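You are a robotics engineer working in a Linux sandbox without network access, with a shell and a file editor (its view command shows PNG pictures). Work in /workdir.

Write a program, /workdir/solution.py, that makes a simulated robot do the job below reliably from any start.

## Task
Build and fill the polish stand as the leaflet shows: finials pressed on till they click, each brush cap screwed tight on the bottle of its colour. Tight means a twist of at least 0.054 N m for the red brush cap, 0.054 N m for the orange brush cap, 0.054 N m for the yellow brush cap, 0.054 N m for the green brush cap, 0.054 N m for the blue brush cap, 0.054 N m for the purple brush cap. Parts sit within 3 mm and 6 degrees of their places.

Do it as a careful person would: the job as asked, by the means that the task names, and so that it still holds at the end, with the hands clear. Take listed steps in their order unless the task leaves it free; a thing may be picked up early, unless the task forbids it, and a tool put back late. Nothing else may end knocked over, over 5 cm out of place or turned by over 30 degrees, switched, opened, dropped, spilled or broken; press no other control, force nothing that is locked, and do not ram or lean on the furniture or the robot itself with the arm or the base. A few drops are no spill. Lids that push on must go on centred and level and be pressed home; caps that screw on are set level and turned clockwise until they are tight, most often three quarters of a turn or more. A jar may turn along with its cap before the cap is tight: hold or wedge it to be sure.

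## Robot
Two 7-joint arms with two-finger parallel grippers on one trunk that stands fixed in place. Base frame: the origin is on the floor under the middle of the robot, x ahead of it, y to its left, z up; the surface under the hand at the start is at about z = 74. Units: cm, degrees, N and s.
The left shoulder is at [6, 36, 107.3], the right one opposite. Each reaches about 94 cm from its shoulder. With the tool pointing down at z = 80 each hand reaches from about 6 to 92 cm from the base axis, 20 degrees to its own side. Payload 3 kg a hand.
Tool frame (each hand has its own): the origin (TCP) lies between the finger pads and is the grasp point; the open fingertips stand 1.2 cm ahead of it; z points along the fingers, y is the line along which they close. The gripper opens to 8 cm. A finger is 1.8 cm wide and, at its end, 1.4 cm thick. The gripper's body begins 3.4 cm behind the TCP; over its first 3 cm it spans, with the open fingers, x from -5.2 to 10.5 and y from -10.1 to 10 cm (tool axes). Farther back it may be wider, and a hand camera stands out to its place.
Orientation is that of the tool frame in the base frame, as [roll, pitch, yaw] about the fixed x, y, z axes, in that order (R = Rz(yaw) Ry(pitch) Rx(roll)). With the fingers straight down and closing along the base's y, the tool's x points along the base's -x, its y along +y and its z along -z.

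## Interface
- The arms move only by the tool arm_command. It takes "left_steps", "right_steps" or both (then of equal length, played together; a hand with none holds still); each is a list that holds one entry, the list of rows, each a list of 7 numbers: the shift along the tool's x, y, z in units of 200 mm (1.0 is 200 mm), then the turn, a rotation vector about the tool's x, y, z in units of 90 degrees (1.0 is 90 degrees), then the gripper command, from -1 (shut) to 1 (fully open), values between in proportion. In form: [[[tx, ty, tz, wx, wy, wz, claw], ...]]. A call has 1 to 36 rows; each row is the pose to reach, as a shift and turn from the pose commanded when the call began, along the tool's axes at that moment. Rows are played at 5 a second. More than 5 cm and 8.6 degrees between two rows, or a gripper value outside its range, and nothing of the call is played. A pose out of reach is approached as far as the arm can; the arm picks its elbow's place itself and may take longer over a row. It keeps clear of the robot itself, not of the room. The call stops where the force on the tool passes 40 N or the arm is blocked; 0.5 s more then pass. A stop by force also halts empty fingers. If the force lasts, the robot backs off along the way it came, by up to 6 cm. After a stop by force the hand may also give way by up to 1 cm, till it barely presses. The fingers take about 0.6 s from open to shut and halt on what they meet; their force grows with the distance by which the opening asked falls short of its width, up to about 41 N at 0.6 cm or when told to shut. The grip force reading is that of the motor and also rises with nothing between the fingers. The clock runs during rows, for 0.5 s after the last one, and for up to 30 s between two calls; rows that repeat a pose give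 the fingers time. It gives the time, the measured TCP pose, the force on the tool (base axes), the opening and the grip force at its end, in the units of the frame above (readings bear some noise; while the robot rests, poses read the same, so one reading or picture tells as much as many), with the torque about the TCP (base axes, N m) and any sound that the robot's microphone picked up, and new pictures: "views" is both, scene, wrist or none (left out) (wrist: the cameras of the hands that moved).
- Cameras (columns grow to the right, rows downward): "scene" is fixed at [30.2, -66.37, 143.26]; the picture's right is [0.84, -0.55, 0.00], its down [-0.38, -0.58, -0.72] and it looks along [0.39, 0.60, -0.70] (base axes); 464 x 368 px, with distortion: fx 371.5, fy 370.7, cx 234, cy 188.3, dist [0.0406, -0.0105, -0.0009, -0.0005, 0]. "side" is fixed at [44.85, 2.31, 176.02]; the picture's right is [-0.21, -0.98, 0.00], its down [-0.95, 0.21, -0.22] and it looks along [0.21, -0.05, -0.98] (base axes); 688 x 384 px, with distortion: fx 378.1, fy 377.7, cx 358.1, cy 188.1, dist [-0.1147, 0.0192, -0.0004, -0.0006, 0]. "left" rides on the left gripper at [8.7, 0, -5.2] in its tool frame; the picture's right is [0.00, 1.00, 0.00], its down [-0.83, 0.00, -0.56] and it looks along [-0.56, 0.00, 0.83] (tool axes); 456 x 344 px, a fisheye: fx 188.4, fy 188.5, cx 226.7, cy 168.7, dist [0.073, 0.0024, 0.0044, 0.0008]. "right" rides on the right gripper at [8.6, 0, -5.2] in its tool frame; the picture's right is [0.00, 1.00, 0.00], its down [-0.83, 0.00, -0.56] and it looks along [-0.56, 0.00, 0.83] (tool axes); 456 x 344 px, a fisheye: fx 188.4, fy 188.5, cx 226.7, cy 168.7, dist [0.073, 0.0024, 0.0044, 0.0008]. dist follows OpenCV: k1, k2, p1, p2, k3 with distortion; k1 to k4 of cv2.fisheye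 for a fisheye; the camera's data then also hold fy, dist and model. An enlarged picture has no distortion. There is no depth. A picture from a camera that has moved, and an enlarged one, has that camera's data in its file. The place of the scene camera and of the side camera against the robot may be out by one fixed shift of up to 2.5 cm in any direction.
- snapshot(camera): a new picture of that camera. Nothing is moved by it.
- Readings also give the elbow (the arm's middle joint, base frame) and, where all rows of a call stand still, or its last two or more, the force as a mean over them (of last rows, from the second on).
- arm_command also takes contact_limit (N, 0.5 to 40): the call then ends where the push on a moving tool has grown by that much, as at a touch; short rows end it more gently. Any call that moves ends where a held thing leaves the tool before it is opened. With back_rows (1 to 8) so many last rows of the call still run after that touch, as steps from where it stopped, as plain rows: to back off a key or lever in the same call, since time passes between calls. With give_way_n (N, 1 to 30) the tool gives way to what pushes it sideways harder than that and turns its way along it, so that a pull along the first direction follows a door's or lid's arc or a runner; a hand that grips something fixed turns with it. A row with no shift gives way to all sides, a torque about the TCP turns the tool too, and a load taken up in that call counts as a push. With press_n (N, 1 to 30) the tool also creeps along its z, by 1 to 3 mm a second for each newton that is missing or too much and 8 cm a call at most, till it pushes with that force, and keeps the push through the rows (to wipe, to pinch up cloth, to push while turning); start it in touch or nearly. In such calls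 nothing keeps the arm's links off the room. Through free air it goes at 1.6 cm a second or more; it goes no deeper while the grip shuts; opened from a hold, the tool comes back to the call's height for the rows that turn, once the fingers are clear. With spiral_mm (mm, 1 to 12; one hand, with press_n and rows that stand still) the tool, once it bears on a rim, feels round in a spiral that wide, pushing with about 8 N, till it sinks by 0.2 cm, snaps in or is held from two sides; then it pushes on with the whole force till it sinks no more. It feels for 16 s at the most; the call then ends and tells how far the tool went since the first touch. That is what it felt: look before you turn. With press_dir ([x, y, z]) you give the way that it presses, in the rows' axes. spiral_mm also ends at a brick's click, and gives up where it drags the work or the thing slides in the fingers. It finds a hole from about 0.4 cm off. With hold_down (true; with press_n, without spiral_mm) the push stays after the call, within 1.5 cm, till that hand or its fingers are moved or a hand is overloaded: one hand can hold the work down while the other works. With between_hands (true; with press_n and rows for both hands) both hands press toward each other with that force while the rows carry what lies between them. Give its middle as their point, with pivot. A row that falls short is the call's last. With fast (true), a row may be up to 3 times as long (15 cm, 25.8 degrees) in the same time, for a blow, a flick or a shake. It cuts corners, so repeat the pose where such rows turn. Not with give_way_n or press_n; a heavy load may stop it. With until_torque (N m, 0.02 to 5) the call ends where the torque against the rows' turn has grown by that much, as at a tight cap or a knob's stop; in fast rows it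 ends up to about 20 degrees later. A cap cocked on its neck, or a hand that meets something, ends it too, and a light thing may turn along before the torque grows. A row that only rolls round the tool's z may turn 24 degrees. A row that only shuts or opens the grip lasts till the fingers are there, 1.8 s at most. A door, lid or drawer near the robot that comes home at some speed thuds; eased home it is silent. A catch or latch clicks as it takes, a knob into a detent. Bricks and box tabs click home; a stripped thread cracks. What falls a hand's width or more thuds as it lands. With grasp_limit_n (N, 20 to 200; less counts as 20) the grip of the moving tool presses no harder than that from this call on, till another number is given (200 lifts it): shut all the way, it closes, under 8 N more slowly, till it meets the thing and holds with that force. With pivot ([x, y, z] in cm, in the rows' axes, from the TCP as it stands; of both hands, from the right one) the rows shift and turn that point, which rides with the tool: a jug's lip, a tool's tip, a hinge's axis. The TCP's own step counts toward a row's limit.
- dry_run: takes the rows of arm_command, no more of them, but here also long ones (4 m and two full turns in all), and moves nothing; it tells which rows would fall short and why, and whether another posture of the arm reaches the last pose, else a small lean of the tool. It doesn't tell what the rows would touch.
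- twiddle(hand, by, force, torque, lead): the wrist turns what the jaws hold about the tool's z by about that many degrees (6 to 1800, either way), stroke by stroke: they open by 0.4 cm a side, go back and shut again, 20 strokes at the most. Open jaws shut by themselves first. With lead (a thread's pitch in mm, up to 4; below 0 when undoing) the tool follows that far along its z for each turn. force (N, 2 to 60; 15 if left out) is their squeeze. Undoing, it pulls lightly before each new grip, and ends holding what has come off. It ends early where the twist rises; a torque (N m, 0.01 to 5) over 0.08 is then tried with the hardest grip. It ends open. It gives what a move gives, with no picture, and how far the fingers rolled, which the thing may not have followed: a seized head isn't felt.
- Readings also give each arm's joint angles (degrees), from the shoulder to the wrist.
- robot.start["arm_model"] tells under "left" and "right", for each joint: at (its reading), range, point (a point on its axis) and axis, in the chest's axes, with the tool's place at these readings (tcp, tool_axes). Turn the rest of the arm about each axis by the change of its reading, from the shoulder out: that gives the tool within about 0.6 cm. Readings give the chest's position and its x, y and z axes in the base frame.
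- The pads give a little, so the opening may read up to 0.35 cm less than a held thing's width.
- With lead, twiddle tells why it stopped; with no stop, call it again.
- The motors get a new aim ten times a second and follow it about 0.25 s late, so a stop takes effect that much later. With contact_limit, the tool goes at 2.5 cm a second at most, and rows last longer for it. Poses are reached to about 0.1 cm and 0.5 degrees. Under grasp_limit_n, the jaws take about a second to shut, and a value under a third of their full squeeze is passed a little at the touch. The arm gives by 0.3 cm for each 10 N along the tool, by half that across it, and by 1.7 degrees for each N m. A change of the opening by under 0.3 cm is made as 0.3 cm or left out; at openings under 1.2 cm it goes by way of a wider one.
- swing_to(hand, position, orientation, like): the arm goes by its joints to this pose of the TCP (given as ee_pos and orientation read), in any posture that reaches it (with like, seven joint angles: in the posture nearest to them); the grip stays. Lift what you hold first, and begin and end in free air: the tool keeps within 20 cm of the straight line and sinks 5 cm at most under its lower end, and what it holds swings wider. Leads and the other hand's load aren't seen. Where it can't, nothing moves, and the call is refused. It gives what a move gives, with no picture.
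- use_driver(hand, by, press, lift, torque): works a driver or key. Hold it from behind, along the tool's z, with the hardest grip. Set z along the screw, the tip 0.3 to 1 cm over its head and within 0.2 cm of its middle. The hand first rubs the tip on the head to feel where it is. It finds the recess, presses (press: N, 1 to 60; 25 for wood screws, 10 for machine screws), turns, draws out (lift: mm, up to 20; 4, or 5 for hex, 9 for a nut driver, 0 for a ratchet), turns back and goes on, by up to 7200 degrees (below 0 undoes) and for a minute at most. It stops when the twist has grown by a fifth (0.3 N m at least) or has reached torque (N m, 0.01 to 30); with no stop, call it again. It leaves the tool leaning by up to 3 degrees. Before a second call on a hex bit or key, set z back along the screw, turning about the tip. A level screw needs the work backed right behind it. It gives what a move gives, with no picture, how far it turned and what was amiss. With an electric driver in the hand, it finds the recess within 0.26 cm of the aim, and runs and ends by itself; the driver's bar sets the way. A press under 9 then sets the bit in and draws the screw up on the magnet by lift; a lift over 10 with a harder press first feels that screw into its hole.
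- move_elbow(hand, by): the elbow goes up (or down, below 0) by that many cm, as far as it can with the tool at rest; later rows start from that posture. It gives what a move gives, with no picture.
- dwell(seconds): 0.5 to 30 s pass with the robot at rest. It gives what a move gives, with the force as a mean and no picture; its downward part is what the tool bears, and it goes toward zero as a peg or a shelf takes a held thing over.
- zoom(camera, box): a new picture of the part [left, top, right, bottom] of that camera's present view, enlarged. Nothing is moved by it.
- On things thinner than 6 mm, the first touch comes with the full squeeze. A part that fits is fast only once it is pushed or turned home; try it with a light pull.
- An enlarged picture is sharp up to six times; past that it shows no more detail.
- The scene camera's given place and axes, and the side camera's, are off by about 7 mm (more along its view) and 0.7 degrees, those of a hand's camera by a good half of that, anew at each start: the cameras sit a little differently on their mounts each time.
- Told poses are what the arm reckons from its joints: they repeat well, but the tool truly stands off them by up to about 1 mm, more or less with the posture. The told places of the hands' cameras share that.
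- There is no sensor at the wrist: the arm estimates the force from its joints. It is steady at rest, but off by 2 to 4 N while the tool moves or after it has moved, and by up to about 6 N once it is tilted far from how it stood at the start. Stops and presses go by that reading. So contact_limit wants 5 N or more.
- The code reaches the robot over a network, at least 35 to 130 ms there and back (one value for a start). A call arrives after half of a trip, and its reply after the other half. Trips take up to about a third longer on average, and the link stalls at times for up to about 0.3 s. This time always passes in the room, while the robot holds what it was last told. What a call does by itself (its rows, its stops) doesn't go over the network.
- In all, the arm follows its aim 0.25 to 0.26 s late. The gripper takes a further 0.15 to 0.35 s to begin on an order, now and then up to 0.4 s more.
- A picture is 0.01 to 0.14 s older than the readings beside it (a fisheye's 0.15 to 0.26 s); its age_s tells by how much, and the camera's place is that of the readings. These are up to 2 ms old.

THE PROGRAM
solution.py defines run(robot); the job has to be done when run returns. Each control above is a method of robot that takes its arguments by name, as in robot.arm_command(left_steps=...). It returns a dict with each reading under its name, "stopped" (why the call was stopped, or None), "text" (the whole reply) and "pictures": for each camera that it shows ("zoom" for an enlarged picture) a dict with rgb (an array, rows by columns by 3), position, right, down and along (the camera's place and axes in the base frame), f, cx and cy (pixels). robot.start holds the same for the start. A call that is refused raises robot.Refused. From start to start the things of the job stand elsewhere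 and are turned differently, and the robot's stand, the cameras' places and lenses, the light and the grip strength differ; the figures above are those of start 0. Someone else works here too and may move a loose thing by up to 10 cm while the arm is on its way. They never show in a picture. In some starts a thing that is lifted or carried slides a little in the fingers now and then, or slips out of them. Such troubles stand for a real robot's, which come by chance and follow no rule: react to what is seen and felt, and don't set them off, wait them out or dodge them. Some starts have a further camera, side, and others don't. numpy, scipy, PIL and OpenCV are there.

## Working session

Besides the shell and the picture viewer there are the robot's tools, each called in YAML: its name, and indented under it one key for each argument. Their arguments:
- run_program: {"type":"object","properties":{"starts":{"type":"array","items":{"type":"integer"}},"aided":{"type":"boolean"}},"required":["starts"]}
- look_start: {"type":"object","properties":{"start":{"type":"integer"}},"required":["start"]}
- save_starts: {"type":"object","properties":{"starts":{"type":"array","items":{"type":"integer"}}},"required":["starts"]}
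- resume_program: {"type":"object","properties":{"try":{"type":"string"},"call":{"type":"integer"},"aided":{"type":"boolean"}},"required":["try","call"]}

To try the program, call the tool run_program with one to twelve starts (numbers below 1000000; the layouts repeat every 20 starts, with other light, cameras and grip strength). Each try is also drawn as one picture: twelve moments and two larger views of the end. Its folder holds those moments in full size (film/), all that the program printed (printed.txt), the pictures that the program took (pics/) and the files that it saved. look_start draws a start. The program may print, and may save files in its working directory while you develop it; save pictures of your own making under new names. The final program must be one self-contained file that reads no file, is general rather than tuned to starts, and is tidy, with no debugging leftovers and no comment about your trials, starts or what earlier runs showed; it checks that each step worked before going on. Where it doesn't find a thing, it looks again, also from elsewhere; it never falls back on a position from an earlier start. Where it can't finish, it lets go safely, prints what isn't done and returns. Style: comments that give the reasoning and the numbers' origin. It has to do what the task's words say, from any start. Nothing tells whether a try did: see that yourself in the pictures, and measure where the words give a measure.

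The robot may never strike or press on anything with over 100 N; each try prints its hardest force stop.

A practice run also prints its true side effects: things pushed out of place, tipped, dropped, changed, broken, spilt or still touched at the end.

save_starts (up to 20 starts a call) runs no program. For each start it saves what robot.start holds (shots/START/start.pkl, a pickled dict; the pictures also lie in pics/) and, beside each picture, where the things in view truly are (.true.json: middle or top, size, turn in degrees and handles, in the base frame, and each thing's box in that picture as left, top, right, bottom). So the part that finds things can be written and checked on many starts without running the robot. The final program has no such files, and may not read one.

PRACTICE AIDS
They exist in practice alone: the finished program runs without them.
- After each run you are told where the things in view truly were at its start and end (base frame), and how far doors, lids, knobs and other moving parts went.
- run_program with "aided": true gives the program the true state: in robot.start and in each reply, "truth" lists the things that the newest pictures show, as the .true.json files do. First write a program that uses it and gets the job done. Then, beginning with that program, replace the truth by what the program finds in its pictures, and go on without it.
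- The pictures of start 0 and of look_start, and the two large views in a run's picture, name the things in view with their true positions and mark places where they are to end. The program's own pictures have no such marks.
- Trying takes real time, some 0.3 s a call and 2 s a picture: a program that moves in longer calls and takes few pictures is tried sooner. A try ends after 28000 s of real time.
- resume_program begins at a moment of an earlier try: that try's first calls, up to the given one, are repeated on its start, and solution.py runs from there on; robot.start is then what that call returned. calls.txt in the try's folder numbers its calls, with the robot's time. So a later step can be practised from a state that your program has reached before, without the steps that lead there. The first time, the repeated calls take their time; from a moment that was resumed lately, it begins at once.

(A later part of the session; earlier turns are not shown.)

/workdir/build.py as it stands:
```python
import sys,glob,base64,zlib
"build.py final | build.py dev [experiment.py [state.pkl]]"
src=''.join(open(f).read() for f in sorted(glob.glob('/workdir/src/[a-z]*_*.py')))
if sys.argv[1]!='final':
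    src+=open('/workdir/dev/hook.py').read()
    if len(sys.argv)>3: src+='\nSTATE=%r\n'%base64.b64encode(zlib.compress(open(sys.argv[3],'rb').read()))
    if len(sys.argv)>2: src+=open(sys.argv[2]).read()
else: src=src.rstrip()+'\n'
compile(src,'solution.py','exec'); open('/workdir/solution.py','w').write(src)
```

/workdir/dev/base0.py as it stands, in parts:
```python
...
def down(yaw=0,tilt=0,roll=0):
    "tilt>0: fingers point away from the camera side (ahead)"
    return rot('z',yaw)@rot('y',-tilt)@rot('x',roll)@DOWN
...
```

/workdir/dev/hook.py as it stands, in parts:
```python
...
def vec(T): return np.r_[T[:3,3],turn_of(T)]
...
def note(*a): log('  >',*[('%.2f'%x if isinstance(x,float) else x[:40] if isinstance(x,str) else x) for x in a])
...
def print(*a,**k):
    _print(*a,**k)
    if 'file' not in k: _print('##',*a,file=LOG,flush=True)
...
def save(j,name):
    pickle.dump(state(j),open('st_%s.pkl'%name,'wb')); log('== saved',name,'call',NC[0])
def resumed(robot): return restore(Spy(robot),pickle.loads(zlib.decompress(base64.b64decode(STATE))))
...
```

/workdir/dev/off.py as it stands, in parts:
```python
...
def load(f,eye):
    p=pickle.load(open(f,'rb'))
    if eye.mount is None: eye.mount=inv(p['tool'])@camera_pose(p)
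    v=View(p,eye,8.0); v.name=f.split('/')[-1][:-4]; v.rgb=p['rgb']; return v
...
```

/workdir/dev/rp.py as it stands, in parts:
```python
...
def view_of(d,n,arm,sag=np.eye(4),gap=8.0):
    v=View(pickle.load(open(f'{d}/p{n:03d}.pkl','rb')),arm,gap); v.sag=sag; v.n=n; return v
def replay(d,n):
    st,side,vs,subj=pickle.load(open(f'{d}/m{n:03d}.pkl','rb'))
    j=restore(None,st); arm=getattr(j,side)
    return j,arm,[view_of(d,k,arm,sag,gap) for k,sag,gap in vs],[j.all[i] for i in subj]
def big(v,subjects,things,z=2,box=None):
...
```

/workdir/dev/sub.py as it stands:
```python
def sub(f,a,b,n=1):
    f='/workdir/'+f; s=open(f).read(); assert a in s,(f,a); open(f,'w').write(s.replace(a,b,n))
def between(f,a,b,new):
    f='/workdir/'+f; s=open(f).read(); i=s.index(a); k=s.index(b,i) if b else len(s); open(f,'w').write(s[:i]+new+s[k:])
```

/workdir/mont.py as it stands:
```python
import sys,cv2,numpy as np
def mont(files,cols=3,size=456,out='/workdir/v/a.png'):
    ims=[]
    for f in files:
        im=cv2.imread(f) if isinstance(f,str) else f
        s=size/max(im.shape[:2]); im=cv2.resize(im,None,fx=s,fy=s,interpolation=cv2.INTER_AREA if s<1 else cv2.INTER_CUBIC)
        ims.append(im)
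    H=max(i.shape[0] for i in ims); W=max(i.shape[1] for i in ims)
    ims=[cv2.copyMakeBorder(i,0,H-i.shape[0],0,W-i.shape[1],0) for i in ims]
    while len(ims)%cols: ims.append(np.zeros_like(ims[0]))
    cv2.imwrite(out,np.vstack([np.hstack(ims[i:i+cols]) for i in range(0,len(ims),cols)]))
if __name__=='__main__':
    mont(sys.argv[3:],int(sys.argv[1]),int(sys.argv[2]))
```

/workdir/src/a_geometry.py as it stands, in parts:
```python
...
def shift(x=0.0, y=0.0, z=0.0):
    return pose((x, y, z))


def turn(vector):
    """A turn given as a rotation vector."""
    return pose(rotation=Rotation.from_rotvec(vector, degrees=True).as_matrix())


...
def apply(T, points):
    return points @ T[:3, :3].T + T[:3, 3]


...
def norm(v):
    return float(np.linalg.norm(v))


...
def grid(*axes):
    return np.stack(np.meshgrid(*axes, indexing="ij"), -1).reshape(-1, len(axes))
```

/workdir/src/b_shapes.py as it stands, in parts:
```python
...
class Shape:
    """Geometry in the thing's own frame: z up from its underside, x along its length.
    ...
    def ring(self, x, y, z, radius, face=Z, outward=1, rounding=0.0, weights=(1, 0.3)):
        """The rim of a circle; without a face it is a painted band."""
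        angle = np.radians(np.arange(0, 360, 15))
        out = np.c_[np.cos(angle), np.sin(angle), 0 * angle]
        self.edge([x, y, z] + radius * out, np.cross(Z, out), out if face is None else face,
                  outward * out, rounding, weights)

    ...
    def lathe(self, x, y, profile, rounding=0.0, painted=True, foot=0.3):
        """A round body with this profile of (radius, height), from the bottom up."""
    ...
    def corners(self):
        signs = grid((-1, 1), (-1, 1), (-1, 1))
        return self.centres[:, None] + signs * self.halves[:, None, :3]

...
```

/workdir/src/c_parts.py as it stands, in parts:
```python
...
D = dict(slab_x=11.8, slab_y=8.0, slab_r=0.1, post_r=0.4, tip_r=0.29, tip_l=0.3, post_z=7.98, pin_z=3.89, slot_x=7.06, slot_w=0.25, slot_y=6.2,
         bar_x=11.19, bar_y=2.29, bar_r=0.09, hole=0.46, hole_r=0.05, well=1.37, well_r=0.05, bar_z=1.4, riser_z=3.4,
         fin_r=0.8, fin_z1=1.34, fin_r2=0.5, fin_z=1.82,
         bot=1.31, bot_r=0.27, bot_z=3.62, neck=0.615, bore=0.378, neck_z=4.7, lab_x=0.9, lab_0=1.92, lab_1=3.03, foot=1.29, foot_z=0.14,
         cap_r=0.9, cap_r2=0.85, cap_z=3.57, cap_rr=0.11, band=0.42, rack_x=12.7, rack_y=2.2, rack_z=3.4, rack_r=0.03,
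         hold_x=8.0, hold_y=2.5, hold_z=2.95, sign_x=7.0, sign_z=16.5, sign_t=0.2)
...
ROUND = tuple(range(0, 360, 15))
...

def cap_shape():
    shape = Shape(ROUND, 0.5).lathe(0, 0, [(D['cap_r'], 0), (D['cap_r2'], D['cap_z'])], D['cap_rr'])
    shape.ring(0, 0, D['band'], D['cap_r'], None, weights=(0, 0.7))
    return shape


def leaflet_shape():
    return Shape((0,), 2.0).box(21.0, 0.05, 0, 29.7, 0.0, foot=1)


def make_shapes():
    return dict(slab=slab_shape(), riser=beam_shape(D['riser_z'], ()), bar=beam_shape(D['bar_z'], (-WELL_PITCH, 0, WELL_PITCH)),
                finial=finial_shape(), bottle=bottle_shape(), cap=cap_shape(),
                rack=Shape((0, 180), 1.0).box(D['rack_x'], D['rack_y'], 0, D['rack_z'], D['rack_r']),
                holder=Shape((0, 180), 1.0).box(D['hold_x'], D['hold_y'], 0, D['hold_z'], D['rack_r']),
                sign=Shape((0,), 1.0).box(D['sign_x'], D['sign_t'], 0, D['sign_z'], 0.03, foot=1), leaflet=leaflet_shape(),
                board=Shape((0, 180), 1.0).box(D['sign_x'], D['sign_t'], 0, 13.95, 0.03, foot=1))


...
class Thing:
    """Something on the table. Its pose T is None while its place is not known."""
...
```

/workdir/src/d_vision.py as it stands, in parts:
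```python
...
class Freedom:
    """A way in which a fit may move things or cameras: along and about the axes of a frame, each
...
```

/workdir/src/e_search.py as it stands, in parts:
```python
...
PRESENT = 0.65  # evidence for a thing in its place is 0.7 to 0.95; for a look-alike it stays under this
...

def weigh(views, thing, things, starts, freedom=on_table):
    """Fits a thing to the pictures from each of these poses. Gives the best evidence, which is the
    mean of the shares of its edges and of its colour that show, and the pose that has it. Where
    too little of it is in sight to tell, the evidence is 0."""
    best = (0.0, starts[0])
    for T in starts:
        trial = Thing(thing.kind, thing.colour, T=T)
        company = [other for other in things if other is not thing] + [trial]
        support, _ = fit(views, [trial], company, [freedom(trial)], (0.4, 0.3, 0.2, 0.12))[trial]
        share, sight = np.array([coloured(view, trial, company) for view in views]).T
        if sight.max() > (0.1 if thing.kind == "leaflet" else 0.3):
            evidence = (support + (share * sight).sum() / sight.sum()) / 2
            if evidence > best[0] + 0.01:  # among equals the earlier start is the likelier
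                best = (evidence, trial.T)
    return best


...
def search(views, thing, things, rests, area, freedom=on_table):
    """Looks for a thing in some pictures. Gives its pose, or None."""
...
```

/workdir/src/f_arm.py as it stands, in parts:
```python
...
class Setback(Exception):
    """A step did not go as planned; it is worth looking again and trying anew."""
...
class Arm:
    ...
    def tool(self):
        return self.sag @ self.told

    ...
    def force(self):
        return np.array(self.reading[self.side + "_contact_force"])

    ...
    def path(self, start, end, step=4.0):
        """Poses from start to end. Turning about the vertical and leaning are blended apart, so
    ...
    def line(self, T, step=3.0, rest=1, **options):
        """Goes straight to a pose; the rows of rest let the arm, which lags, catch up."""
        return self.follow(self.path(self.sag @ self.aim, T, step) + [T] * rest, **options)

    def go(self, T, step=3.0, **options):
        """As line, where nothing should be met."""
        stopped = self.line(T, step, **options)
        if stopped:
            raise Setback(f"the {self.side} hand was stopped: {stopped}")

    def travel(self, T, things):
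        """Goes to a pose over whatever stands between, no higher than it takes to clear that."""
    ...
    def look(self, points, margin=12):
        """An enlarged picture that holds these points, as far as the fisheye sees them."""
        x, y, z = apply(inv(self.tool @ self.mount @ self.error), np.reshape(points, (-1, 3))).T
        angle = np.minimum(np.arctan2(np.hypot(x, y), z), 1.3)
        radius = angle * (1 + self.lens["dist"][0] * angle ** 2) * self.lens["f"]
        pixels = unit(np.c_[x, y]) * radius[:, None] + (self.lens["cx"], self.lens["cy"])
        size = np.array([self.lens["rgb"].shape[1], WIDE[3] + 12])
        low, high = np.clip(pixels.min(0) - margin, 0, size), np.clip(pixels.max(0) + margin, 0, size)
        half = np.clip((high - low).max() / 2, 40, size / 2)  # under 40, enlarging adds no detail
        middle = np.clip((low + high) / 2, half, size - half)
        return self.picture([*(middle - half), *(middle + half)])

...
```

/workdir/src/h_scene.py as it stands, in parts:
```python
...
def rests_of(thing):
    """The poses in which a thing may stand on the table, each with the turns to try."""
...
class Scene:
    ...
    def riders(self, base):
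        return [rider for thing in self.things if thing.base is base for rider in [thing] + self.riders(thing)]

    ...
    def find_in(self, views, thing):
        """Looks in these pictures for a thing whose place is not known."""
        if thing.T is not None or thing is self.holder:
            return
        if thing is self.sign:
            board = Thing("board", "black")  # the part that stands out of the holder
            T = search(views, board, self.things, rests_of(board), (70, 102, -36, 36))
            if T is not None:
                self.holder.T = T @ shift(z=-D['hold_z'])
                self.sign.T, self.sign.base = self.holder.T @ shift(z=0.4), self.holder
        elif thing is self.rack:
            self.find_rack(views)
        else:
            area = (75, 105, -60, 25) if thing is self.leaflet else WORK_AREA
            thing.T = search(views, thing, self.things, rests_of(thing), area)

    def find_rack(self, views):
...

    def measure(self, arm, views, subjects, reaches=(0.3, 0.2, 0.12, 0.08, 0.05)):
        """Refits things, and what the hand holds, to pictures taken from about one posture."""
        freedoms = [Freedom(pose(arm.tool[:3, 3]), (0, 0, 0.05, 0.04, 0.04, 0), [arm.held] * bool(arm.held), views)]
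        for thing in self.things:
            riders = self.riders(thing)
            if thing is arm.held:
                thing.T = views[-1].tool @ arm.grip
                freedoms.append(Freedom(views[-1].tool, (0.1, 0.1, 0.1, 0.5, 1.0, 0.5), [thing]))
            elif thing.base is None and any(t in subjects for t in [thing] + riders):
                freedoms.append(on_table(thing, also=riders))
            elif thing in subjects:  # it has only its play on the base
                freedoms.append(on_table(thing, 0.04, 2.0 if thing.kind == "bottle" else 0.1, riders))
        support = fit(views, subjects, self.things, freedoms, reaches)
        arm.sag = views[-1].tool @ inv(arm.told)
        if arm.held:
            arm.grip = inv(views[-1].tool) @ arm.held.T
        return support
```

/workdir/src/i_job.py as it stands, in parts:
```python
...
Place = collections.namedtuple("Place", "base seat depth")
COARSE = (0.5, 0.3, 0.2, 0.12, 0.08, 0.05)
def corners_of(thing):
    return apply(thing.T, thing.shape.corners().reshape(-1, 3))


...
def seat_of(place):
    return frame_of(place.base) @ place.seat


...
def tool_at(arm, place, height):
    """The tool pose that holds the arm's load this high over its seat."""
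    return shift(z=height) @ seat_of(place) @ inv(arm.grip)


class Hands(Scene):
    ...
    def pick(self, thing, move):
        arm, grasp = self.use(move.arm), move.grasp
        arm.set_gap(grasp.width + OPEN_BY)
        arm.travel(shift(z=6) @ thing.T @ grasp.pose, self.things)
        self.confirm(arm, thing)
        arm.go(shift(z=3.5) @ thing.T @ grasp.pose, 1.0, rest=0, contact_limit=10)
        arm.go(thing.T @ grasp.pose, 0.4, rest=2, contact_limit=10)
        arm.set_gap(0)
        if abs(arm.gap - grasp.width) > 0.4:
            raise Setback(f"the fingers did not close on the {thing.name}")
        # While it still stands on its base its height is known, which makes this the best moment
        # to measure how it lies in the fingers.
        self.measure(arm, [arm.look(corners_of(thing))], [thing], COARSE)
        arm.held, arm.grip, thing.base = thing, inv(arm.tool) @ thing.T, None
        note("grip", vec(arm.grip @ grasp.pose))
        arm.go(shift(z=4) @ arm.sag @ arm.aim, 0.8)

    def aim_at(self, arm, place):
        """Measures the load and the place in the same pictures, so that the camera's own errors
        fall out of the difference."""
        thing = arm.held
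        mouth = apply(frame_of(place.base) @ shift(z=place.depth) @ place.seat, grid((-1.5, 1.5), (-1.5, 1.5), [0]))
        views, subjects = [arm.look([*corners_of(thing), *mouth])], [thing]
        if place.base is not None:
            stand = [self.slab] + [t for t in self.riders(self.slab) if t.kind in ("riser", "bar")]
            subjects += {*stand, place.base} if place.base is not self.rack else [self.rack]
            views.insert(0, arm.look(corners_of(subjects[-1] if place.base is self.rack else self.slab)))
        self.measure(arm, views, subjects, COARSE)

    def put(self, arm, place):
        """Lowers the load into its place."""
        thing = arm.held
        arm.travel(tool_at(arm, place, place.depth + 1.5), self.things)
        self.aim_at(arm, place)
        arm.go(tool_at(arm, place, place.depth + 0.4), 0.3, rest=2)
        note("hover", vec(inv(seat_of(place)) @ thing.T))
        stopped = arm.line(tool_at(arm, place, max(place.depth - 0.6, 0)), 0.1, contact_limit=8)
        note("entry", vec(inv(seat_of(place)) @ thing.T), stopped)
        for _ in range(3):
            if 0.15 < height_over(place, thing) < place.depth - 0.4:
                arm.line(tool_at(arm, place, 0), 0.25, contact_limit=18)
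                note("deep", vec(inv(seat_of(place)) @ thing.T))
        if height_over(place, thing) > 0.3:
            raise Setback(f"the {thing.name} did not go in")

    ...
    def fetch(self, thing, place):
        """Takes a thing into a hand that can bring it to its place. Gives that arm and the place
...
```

```bash
cd /workdir && grep -h "> \|saved\|heard\|stopped" runs/016_start41/log.txt | cut -c1-150; grep -h measure runs/016_start41/log.txt | sed -n 9,20p | cut -c1-230; ls runs/016_start41/ | head -5; tail -2 runs/016_start41/calls.txt
```

```text
  > plan finial right [   0.      0.      1.7    68.88 -166.3    -0.  ] 1.41
  > confirm finial 0.99 [-0.08 -0.05 -0.   -0.   -0.    0.  ]
  > grip [-0.09 -0.01  0.04  0.17 -0.06  0.04]
  > hover [-0.04  0.03  1.45  0.03  0.25  0.03]
  > entry [-0.01  0.02  0.46  0.03  0.25  0.03] None
  > deep [0.01 0.03 0.13 0.03 0.25 0.03]
17 176 r  4  [64.71, -7.49, 82.73] [179.9, 0.4, -108.0] F [-5.3, -2.5, 15.0] g 1.48 41.2 heard: snap
  > confirm finial 0.84 [ 0.04 -0.04 -0.   -0.   -0.   -0.  ]
  > plan finial right [ -0.09  -0.05   1.84 -42.81 159.78   5.64] 1.99
  > confirm finial 1.00 [-0.06 -0.05 -0.   -0.   -0.   -0.  ]
  > grip [-0.07 -0.01  0.14 -0.05  0.03  0.07]
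  > hover [-0.01 -0.03  1.45  0.22 -0.36 -0.12]
  > entry [ 0.02 -0.    0.49  0.3  -0.32 -0.09] None
  > deep [ 0.04 -0.02  0.14  0.22 -0.36 -0.12]
38 206 r  4  [63.61, -27.2, 82.93] [179.9, 15.1, -93.2] F [-6.2, 1.6, 17.5] g 1.52 40.7 heard: snap
  > confirm finial 0.97 [-0.03 -0.05 -0.   -0.   -0.   -0.  ]
== saved fin call 42
  > plan green bottle left [  0.     0.     3.2  127.28 127.28   0.  ] 0.58
  > confirm green bottle 1.00 [ 0.01 -0.05 -0.   -0.   -0.    0.13]
  > grip [-0.01 -0.02 -0.    0.17 -0.09  0.05]
  > hover [-0.    0.06  1.8  -0.06  0.13  0.1 ]
  > entry [ 0.01  0.04  0.79 -0.06  0.13  0.1 ] None
  > deep [-0.03  0.05  0.04 -0.06  0.13  0.1 ]
  > confirm green bottle 0.99 [-0.01 -0.06  0.    0.   -0.   -0.01]
  > plan blue bottle right [   0.1     0.      3.59   -0.   -165.     -0.  ] 1.46
  > confirm blue bottle 0.86 [-0.04  0.   -0.   -0.   -0.    0.53]
  > grip [-0.03 -0.01  0.08 -0.05  0.33  0.25]
  > hover [ 0.04  0.03  1.86  0.14 -0.34 -0.28]
  > entry [-0.    0.02  0.82  0.14 -0.34 -0.28] None
  > deep [-0.04  0.    0.07  0.14 -0.34 -0.28]
  > confirm blue bottle 0.97 [-0.   -0.01  0.    0.   -0.    0.27]
  > plan purple bottle right [  0.    0.    3.2   0.  180.    0. ] 0.63
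  > confirm purple bottle 0.94 [-0.07  0.01 -0.   -0.   -0.    0.83]
  > grip [-0.01 -0.02  0.06 -0.04  0.3   0.92]
  > hover [-0.03 -0.01  1.84 -0.04 -0.31 -0.14]
  > entry [ 0.03  0.02  0.81 -0.04 -0.31 -0.14] None
  > deep [ 0.   -0.    0.01 -0.04 -0.31 -0.14]
  > confirm purple bottle 0.97 [ 0.06  0.01  0.   -0.   -0.    0.15]
  > plan red bottle left [  0.     0.     3.2  127.28 127.28   0.  ] 1.23
  > confirm red bottle 1.00 [-0.02  0.02 -0.   -0.    0.   -0.41]
  > grip [-0.01 -0.04 -0.06 -0.2  -0.01  0.58]
  > hover [-0.02 -0.02  1.8   0.2  -0.    0.21]
  > entry [-0.    0.02  0.76  0.2  -0.    0.21] None
  > deep [ 0.   -0.06  0.05  0.2  -0.    0.21]
  > confirm red bottle 1.00 [ 0.01 -0.09  0.    0.   -0.    0.46]
  > plan orange bottle right [  0.    0.    3.2   0.  180.    0. ] 0.88
  > confirm orange bottle 0.99 [-0.04 -0.04 -0.   -0.   -0.    0.72]
  > grip [-0.07  0.    0.04  0.04 -0.04 -0.86]
  > hover [-0.06  0.02  1.9  -0.07 -0.02  0.04]
  > entry [-0.03 -0.    0.86 -0.07 -0.02  0.04] None
  > deep [ 0.    0.03  0.06 -0.07 -0.02  0.04]
  > confirm orange bottle 1.00 [ 0.05 -0.03  0.   -0.    0.   -0.45]
  > plan yellow bottle right [  0.    0.    3.2   0.  180.    0. ] 0.94
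  > confirm yellow bottle 0.99 [-0.08 -0.05 -0.    0.   -0.    0.14]
  > grip [ 0.03 -0.01  0.12  0.09 -0.21  0.02]
  > hover [-0.02 -0.02  1.86  0.16 -0.16  0.  ]
  > entry [-0.01  0.01  0.85  0.16 -0.16  0.  ] None
  > deep [-0.01  0.05  0.03  0.16 -0.16  0.  ]
  > confirm yellow bottle 1.00 [-0.04  0.02 -0.   -0.   -0.   -0.06]
== saved bot call 162
   measure [11] sag [-0.01  0.02 -0.01] green bottle 1.00/110 [-0.   -0.02 -0.06]
   measure [12] sag [-0.01  0.03 -0.01] green bottle 0.98/49 [-0.03  0.03  0.05]
   measure [14, 13] sag [0.07 0.06 0.03] green bottle 0.97/103 [ 0.1   0.   -0.09 -0.1  -0.6  -0.04] slab 0.94/75 [-0.08  0.05 -0.01] well bar 0.96/65 [-0.12  0.03  0.01] riser 0.96/16 [-0.06  0.05 -0.01] well bar 0.87/93 [-0.13  
   measure [15] sag [0.1  0.02 0.06] green bottle 0.96/100 [0.   0.07 0.  ]
   measure [16] sag [-0.01  0.02  0.  ] blue bottle 0.93/112 [0.02 0.   0.1 ]
   measure [17] sag [-0.01  0.08 -0.03] blue bottle 0.97/57 [ 0.01  0.03 -0.48]
   measure [19, 18] sag [-0.    0.09 -0.06] blue bottle 0.96/143 [ 0.06 -0.   -0.05  0.02 -0.41  0.12] slab 0.97/73 [ 0.16 -0.02  0.  ] well bar 0.97/82 [ 0.18 -0.02 -0.01] riser 0.00/0 [ 0.16 -0.02  0.  ] well bar 0.90/97 [ 0.17 
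   measure [20] sag [ 0.03  0.1  -0.05] blue bottle 0.99/102 [-0.02 -0.   -0.01]
   measure [21] sag [-0.05  0.12 -0.01] purple bottle 0.98/110 [0.03 0.   0.36]
   measure [22] sag [-0.02  0.04  0.  ] purple bottle 0.95/50 [ 0.02  0.01 -1.01]
   measure [24, 23] sag [ 0.01  0.1  -0.04] purple bottle 0.96/109 [ 0.05  0.01 -0.04  0.29  0.33  0.07] slab 0.95/77 [0.01 0.02 0.04] well bar 0.97/65 [0.01 0.02 0.  ] riser 0.95/12 [-0.02  0.01  0.03] well bar 0.88/93 [0.03 0.02
   measure [25] sag [ 0.06  0.09 -0.03] purple bottle 0.97/100 [-0.03  0.   -0.05]
calls.txt
film
film.png
log.txt
m001.pkl
245 392.0 s arm_command
246 392.1 s zoom
```

```bash
cd /workdir && d=runs/016_start41; python3 mont.py 5 380 $d/o001.jpg $d/o002.jpg $d/o003.jpg $d/o004.jpg $d/o005.jpg $d/o011.jpg $d/o012.jpg $d/o013.jpg $d/o014.jpg $d/o015.jpg $d/o036.jpg $d/o037.jpg $d/o038.jpg $d/o039.jpg $d/o040.jpg
```

```text
(no output)
```

View /workdir/v/a.png

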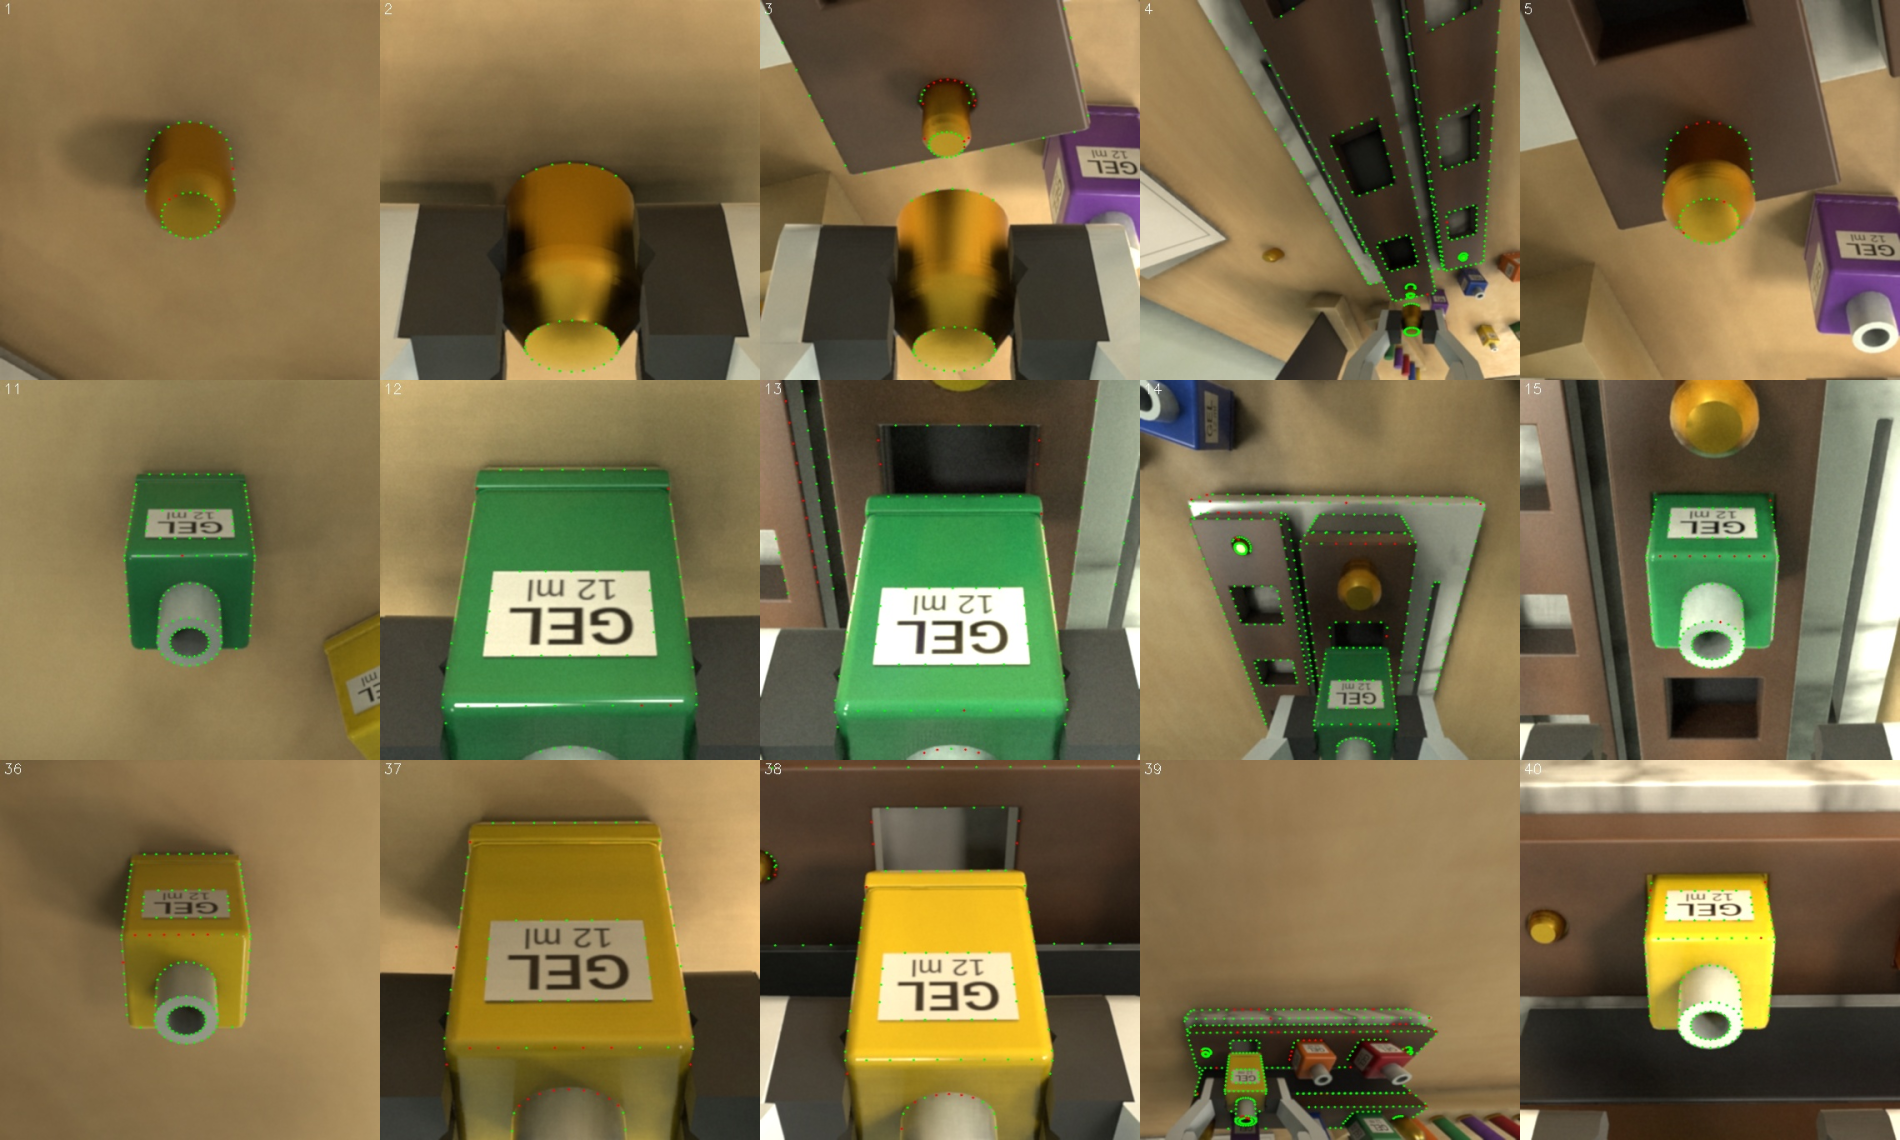

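```bash
cd /workdir && cat > dev/x4.py <<'E'
def run(robot):
    j=resumed(robot); t=j.caps['orange']; b=j.bottles['orange']
    arm,place=j.fetch(t,Place(b,shift(z=4.7),2.8))
    arm.look(apply(t.T,grid((-1,1),(-1,1),(-3,3.6))))
    arm.travel(tool_at(arm,place,4.0),j.things); j.aim_at(arm,place)
    arm.look(apply(t.T,grid((-1,1),(-1,1),(-4.5,0))))
    arm.go(tool_at(arm,place,3.1),.3,rest=2)
    arm.line(tool_at(arm,place,.3),.2,contact_limit=8); note('in',vec(inv(seat_of(place))@t.T))
    arm.look(apply(t.T,grid((-1,1),(-1,1),(-2,2))))
    for h in np.arange(.1,-1.6,-.15):
        s=arm.line(tool_at(arm,place,h),.1,rest=2); note('h',float(h),vec(inv(seat_of(place))@t.T))
        if s or arm.force[2]>6: break
    arm.look(apply(t.T,grid((-1,1),(-1,1),(-2,2))))
    save(j,'cap'); print(arm.reading['text'])
E
python3 build.py dev dev/x4.py runs/016_start41/st_bot.pkl
```

```text
(no output)
```

resume_program:
  try: "016_start41"
  call: 246

```text
start 41: the program ran to its end; ended at 424 s after 22 calls; force stops 0; side effects: ps orange cap is still touched; picture: runs/017_start41/film.png
truly, at the start (base frame, cm): marble slab middle [62.9, -17.1, 78.0], turned -93.0 degrees; riser block middle [74.5, -42.4, 75.7], turned -83.0 degrees; well bar middle [47.7, -39.9, 74.7], turned -85.0 degrees; well bar middle [59.2, -44.2, 74.7], turned -77.0 degrees; colour sign middle [83.3, 3.1, 82.6], turned -108.0 degrees; red polish bottle middle [63.9, 10.6, 76.3], turned -105.0 degrees; orange polish bottle middle [51.1, -2.0, 76.3], turned -100.0 degrees; yellow polish bottle middle [54.6, 15.8, 76.3], turned -116.0 degrees; green polish bottle middle [47.6, 17.1, 76.3], turned -62.0 degrees; blue polish bottle middle [57.2, -1.1, 76.3], turned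 -111.0 degrees; purple polish bottle middle [62.8, 1.4, 76.3], turned -112.0 degrees; brass finial middle [79.8, -21.5, 74.9], turned -69.0 degrees; brass finial middle [82.2, -13.7, 74.9], turned -92.0 degrees; red brush cap middle [73.3, 15.3, 77.8], turned -90.0 degrees; orange brush cap middle [73.4, 2.7, 77.8], turned -90.0 degrees; yellow brush cap middle [73.2, 23.7, 77.8], turned -90.0 degrees
truly, at the end (base frame, cm): marble slab middle [62.9, -17.1, 78.0], turned -93.0 degrees; riser block middle [64.1, -17.2, 77.9], turned -93.0 degrees; well bar middle [58.0, -16.8, 76.9], turned -93.0 degrees; well bar middle [64.1, -17.2, 80.3], turned -93.0 degrees; colour sign middle [83.3, 3.1, 82.6], turned -108.0 degrees; red polish bottle middle [58.3, -10.8, 78.5], turned -93.0 degrees; orange polish bottle middle [58.1, -16.8, 78.5], turned 177.0 degrees; yellow polish bottle middle [57.6, -22.8, 78.5], turned 177.0 degrees; green polish bottle middle [64.4, -11.2, 81.9], turned -93.0 degrees; blue polish bottle middle [64.1, -17.2, 81.9], turned -93.0 degrees; purple polish bottle middle [63.8, -23.2, 81.9], turned -93.0 degrees; brass finial middle [64.7, -7.4, 82.0], turned -42.0 degrees; brass finial middle [63.6, -27.0, 82.0], turned -35.0 degrees; red brush cap middle [73.3, 15.3, 77.8], turned -90.0 degrees; orange brush cap middle [58.1, -17.6, 82.9], turned -137.0 degrees; yellow brush cap middle [73.2, 23.7, 77.8], turned -90.0 degrees
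time_s: 424.1
left_ee_pos: [58.08, -17.41, 85.13]
left_orientation: [179.9, 1.2, 87.4]
left_contact_force: [-0.5, 2.5, 28.2]
left_mean force: [-0.63, 2.73, 28.38]
left_ft_torque: [0.01, 0.07, 0.0]
left_finger_gap: 1.68
left_grip_force: 41.4
left_joint angles: [42.6, 50.1, 4.1, 75.5, -2.9, 53.6, -45.7]
left_elbow: [27.28, 15.61, 121.21]
right_ee_pos: [46.04, -52.0, 106.01]
right_orientation: [179.6, -0.2, 179.9]
right_contact_force: [-0.9, -0.6, -0.1]
right_mean force: [-0.9, -0.62, -0.12]
right_ft_torque: [0.0, -0.05, 0.12]
right_finger_gap: 3.28
right_grip_force: 0.0
right_joint angles: [-11.6, -19.3, -9.8, 140.7, -3.4, 58.7, -18.9]
right_elbow: [2.99, -36.8, 139.78]
left joints allow a turn about the tool's z of: [180.0, -180.0]
chest position: [-0.05, 0.03, 107.3]
chest axes: [[1.0, 0.0, 0.0006], [0.0, 1.0, -0.0002], [-0.0006, 0.0002, 1.0]]
```

```bash
cd /workdir && cut -c1-260 runs/017_start41/log.txt | head -32; cat > dev/pv.py <<'E'
"pv.py DIR COLS SIZE n n n : raw pictures"
import sys,pickle; sys.path.insert(0,'/workdir')
from mont import mont
import cv2,numpy as np
ims=[]
for n in sys.argv[4:]:
    if n[0]=='o': ims.append(cv2.imread(f'{sys.argv[1]}/o{int(n[1:]):03d}.jpg')); continue
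    im=pickle.load(open(f'{sys.argv[1]}/p{int(n):03d}.pkl','rb'))['rgb'][:,:,::-1]
    im=np.ascontiguousarray(np.clip(im*(140/np.percentile(im,75)),0,255).astype(np.uint8)); cv2.putText(im,n,(4,16),0,.55,(255,255,255)); ims.append(im)
mont(ims,int(sys.argv[2]),int(sys.argv[3]))
E
python3 dev/pv.py runs/017_start41 4 450 o1 o2 3 o4 o5 6 7 8
```

```text
  > plan orange cap left [  0.     0.     2.7   68.88 166.3    0.  ] 0.44
1 396 r  13  [46.07, -52.01, 105.99] [179.6, -0.2, 179.9] F [-0.7, -0.7, 1.0] g 3.28 0.1 
2 397 l  2  [45.9, 52.02, 106.09] [-179.9, 0.0, 179.9] F [1.1, 1.5, -1.2] g 2.92 0.0 
3 401 l  18  [73.29, 2.72, 86.15] [-180.0, -0.2, 135.1] F [1.6, 1.3, -0.6] g 2.92 0.0 
  > confirm orange cap 1.00 [-0.    0.01  0.    0.    0.   -0.  ]
   measure [1] sag [0.02 0.03 0.01] orange cap 0.93/47 [-0.02  0.02 -0.06]
5 403 l  3 {'contact_limit': 10} [73.32, 2.81, 83.65] [-180.0, -0.2, 135.1] F [0.9, 2.4, -1.5] g 2.92 0.0 
6 406 l  11 {'contact_limit': 10} [73.37, 2.77, 80.17] [-180.0, -0.2, 135.1] F [-0.8, 1.1, -0.7] g 2.92 0.0 
7 407 l  2  [73.36, 2.77, 80.06] [-180.0, -0.2, 135.1] F [0.8, 2.0, -0.4] g 1.68 41.0 
   measure [2] sag [-0.03  0.   -0.01] orange cap 0.81/15 [-0.19  0.24 -0.56]
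  > grip [ 0.32 -0.02 -0.01 -0.   -0.19  0.66]
9 409 l  6  [73.35, 2.79, 84.08] [-180.0, -0.2, 135.1] F [0.7, 1.1, 0.2] g 1.68 40.9 
11 410 l  2  [73.33, 2.82, 89.53] [-180.0, -0.3, 135.1] F [0.8, 2.1, -0.3] g 1.68 41.0 
12 412 l  7  [57.99, -17.2, 89.58] [179.9, -0.4, 87.3] F [2.4, 0.7, 0.8] g 1.68 41.2 
13 413 l  4  [57.97, -17.17, 87.53] [180.0, -0.3, 87.4] F [1.2, 1.5, -1.0] g 1.68 40.8 
   measure [5, 4] sag [ 0.06 -0.03  0.03] orange cap 0.65/46 [ 0.18  0.04 -0.28 -0.37  0.79  0.01] orange bottle 0.99/162 [-0.02  0.11  0.46] well bar 0.86/132 [-0.09  0.01  0.05] riser 0.95/32 [-0.05  0.05  0.12] slab 0.96/79 [-0.05 -0.02  0.06] well bar 0.75
17 415 l  6  [57.89, -17.24, 86.45] [-179.4, 0.5, 87.4] F [1.3, 2.4, -0.7] g 1.68 40.8 
18 417 l  15 {'contact_limit': 8} [57.94, -17.32, 86.3] [-179.4, 0.5, 87.4] F [1.1, 0.4, -0.5] g 1.68 40.8 stopped in row 5 (left hand): TOUCH
  > in [ 0.08 -0.02  2.93 -0.05  0.23 -0.1 ]
20 421 l  20  [57.99, -17.31, 85.15] [-179.7, 0.8, 87.4] F [0.6, 2.2, 14.9] g 1.68 40.9 
21 424 l  11  [58.08, -17.41, 85.13] [179.9, 1.2, 87.4] F [-0.5, 2.5, 28.2] g 1.68 41.4 
  > h 0.10 [ 0.28  0.03  1.75 -0.04 -0.76 -0.09]
== saved cap call 22
## time_s: 424.1
left_ee_pos: [58.08, -17.41, 85.13]
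left_orientation: [179.9, 1.2, 87.4]
left_contact_force: [-0.5, 2.5, 28.2]
left_mean force: [-0.63, 2.73, 28.38]
left_ft_torque: [0.01, 0.07, 0.0]
left_finger_gap: 1.68
left_grip_force: 41.4
left_joint angles: [42.6, 50.1, 4.1, 75.5, -2.9, 53.6, -45.7]
```

View /workdir/v/a.png

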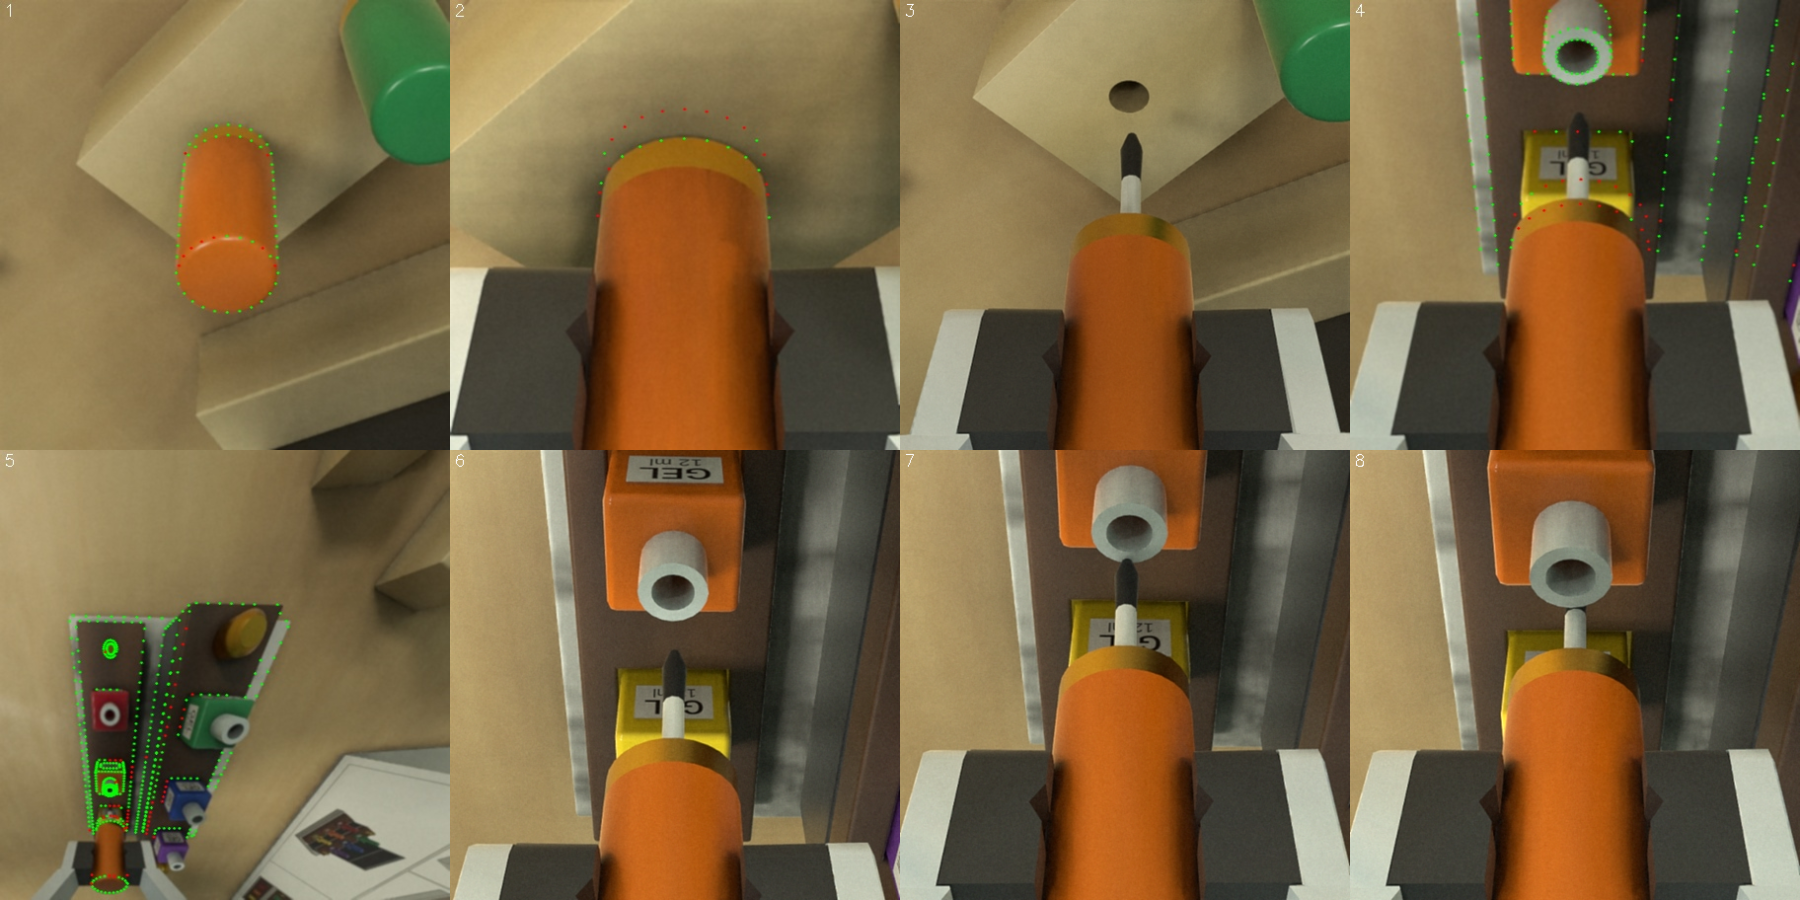

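```bash
cd /workdir && python3 - <<'E'
exec(open('/workdir/dev/sub.py').read())
between('src/c_parts.py','def cap_shape():','def leaflet_shape','''def cap_shape(stem):
    shape = Shape(ROUND, 0.5).lathe(0, 0, [(D['cap_r'], 0), (D['cap_r2'], D['cap_z'])], D['cap_rr'])
    shape.ring(0, 0, D['band'], D['cap_r'], None, weights=(0, 0.4))
    if stem:
        shape.lathe(0, 0, [(0.08, -STEM), (0.19, 0.5 - STEM), (0.19, -1.7)], painted=False, foot=1)
        shape.lathe(0, 0, [(0.165, -1.7), (0.165, 0)], painted=False)
    return shape


''')
sub('src/c_parts.py','cap=cap_shape(),','cap=cap_shape(True), knob=cap_shape(False),')
sub('src/c_parts.py','ROUND =','STEM = 2.8\nROUND =')
E
cat > dev/u2.py <<'E'
exec(open('/workdir/dev/rp.py').read())
d='runs/017_start41'
j,arm,V,S=replay(d,2); t=S[0]; T0=t.T.copy(); print(j.measure(arm,V,S,(.2,.12,.08,.05)),vec(inv(T0)@t.T))
arm.grip=inv(arm.tool)@t.T; ims=[big(V[0],[t],j.things,2)]
for n in (3,6):
    v=view_of(d,n,arm,gap=1.68); t.T=v.tool@arm.grip; ims.append(big(v,[t],[t],3,(140,100 if n==3 else 180,320,280 if n==3 else 360)))
mont(ims,3,600)
E
OMP_NUM_THREADS=1 python3 dev/u2.py
```

```text
{<__main__.Thing object at 0x7f85585b22d0>: (np.float64(1.0), np.float64(9.7))} [ 0.07 -0.02  0.   -0.   -0.    0.21]
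```

View /workdir/v/a.png

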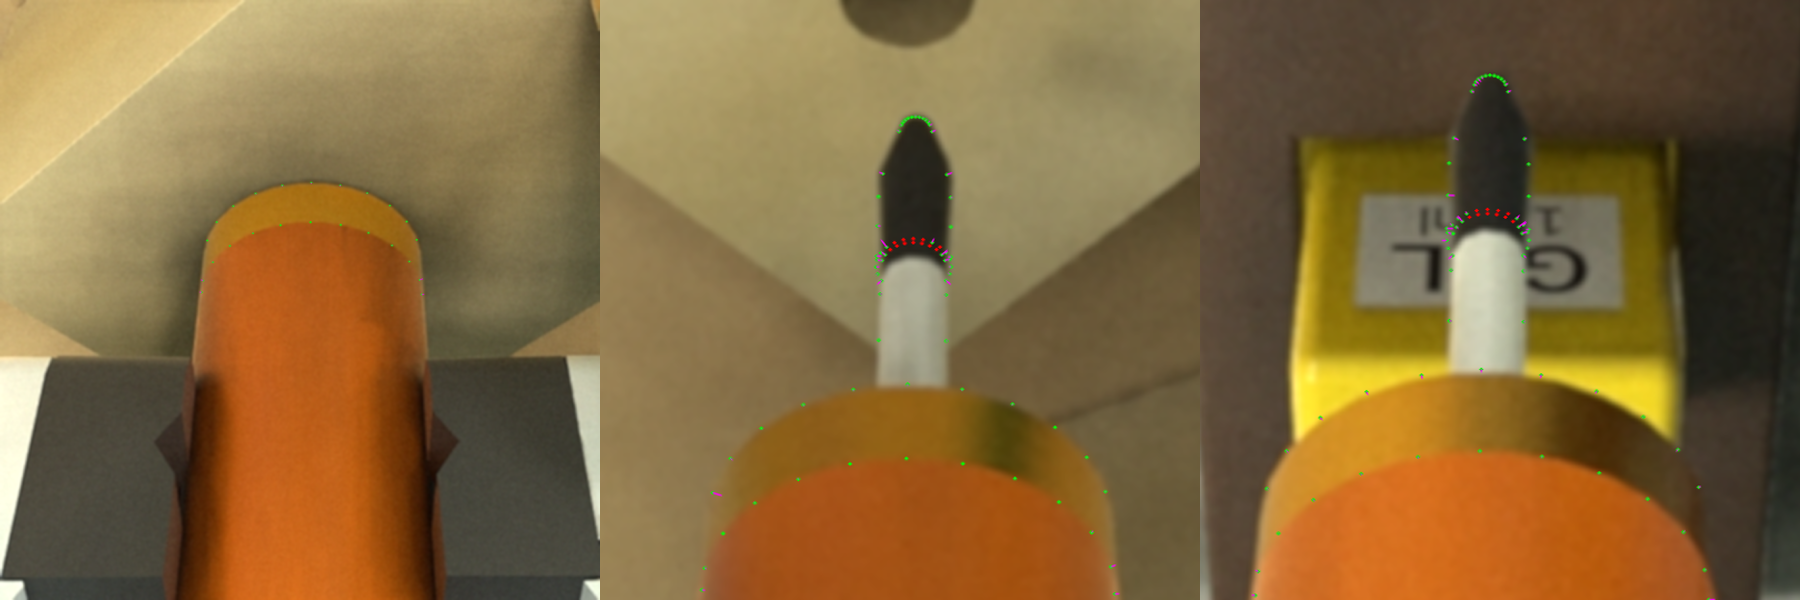

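```bash
cd /workdir && python3 - <<'E'
exec(open('/workdir/dev/sub.py').read())
between('src/c_parts.py',"        shape.lathe(0, 0, [(0.08, -STEM)","    return shape\n\n\ndef leaflet",'''        shape.lathe(0, 0, [(0.08, -STEM), (0.2, -2.3), (0.19, -1.6), (0.16, -1.5), (0.16, 0)], painted=False, foot=0.5)
        shape.ring(0, 0, -1.55, 0.16, None, weights=(0, 0.5))  # where the black brush begins
''')
sub('src/f_arm.py','WIDE[3] + 12','WIDE[3] + 25')
sub('src/e_search.py','def weigh(views, thing, things, starts, freedom=on_table):','def weigh(views, thing, things, starts, freedom=on_table, reaches=(0.4, 0.3, 0.2, 0.12)):')
sub('src/e_search.py','[freedom(trial)], (0.4, 0.3, 0.2, 0.12))[trial]','[freedom(trial)], reaches)[trial]')
sub('src/h_scene.py','''            thing.T = search(views, thing, self.things, rests_of(thing), area)
''','''            visible = Thing("knob", thing.colour) if thing.kind == "cap" else thing
            thing.T = search(views, visible, self.things, rests_of(thing), area)
''')
sub('src/h_scene.py','reaches=(0.3, 0.2, 0.12, 0.08, 0.05)):','reaches=(0.18, 0.12, 0.08, 0.05)):')
sub('src/h_scene.py','(0.1, 0.1, 0.1, 0.5, 1.0, 0.5), [thing]','(0.06, 0.06, 0.06, 0.4, 0.7, 0.4), [thing]')
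sub('src/i_job.py','self.measure(arm, [arm.look(corners_of(thing))], [thing], COARSE)','self.measure(arm, [arm.look(corners_of(thing))], [thing])')
between('src/i_job.py','    def aim_at(self','    def put(','''    def check_grip(self, arm, views):
        """Finds out whether the load has slid or swung between the pads."""
        thing, tool = arm.held, views[-1].tool

        def between_pads(trial):
            return Freedom(tool, (0.3, 0.05, 0.3, 0.4, 4, 0.4), [trial])

        def weighed(slides):
            starts = [tool @ shift(x, 0, z) @ turn(swing * Y) @ arm.grip for x, z, swing in slides]
            return weigh(views, thing, self.things, starts, between_pads, (0.25, 0.18, 0.12, 0.08))

        evidence, T = weighed([(0, 0, 0)])
        note("in hand", evidence, vec(inv(tool) @ T @ inv(arm.grip)))
        if evidence < 0.85:
            slides = grid((0, -0.5, 0.5, -1, 1), (0, 0.5, -0.5, 1), (0, -6, 6))
            evidence, T = weighed(sorted(slides, key=lambda s: norm(s / (1, 1, 12))))
            note("slid?", evidence, vec(inv(tool) @ T @ inv(arm.grip)))
        if evidence < PRESENT:
            raise Setback(f"the {thing.name} has slipped in the fingers")
        # A small difference is more likely the fit's own error, which the next fit keeps down.
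        if abs(corners_of(Thing(thing.kind, None, T=T)) - corners_of(Thing(thing.kind, None, T=tool @ arm.grip))).max() > 0.15:
            arm.grip = inv(tool) @ T

    def aim_at(self, arm, place):
        """Measures the load and the place in the same pictures, so that the camera's own errors
        fall out of the difference."""
        thing = arm.held
        mouth = apply(shift(z=place.depth) @ seat_of(place), grid((-1.5, 1.5), (-1.5, 1.5), thing.shape.corners()[..., 2].min()))
        views, bases = [arm.look([*corners_of(thing), *mouth])], []
        self.check_grip(arm, views)
        if place.base is not None:
            stand = [self.slab] + [t for t in self.riders(self.slab) if t.kind in ("riser", "bar")]
            bases = [self.rack] if place.base is self.rack else stand + [place.base] * (place.base not in stand)
            views.insert(0, arm.look(corners_of(bases[0])))
            self.measure(arm, views, bases, (0.5, 0.3, 0.2))
        self.measure(arm, views, bases + [thing])

''')
E
python3 build.py dev dev/x4.py runs/016_start41/st_bot.pkl
```

```text
(no output)
```

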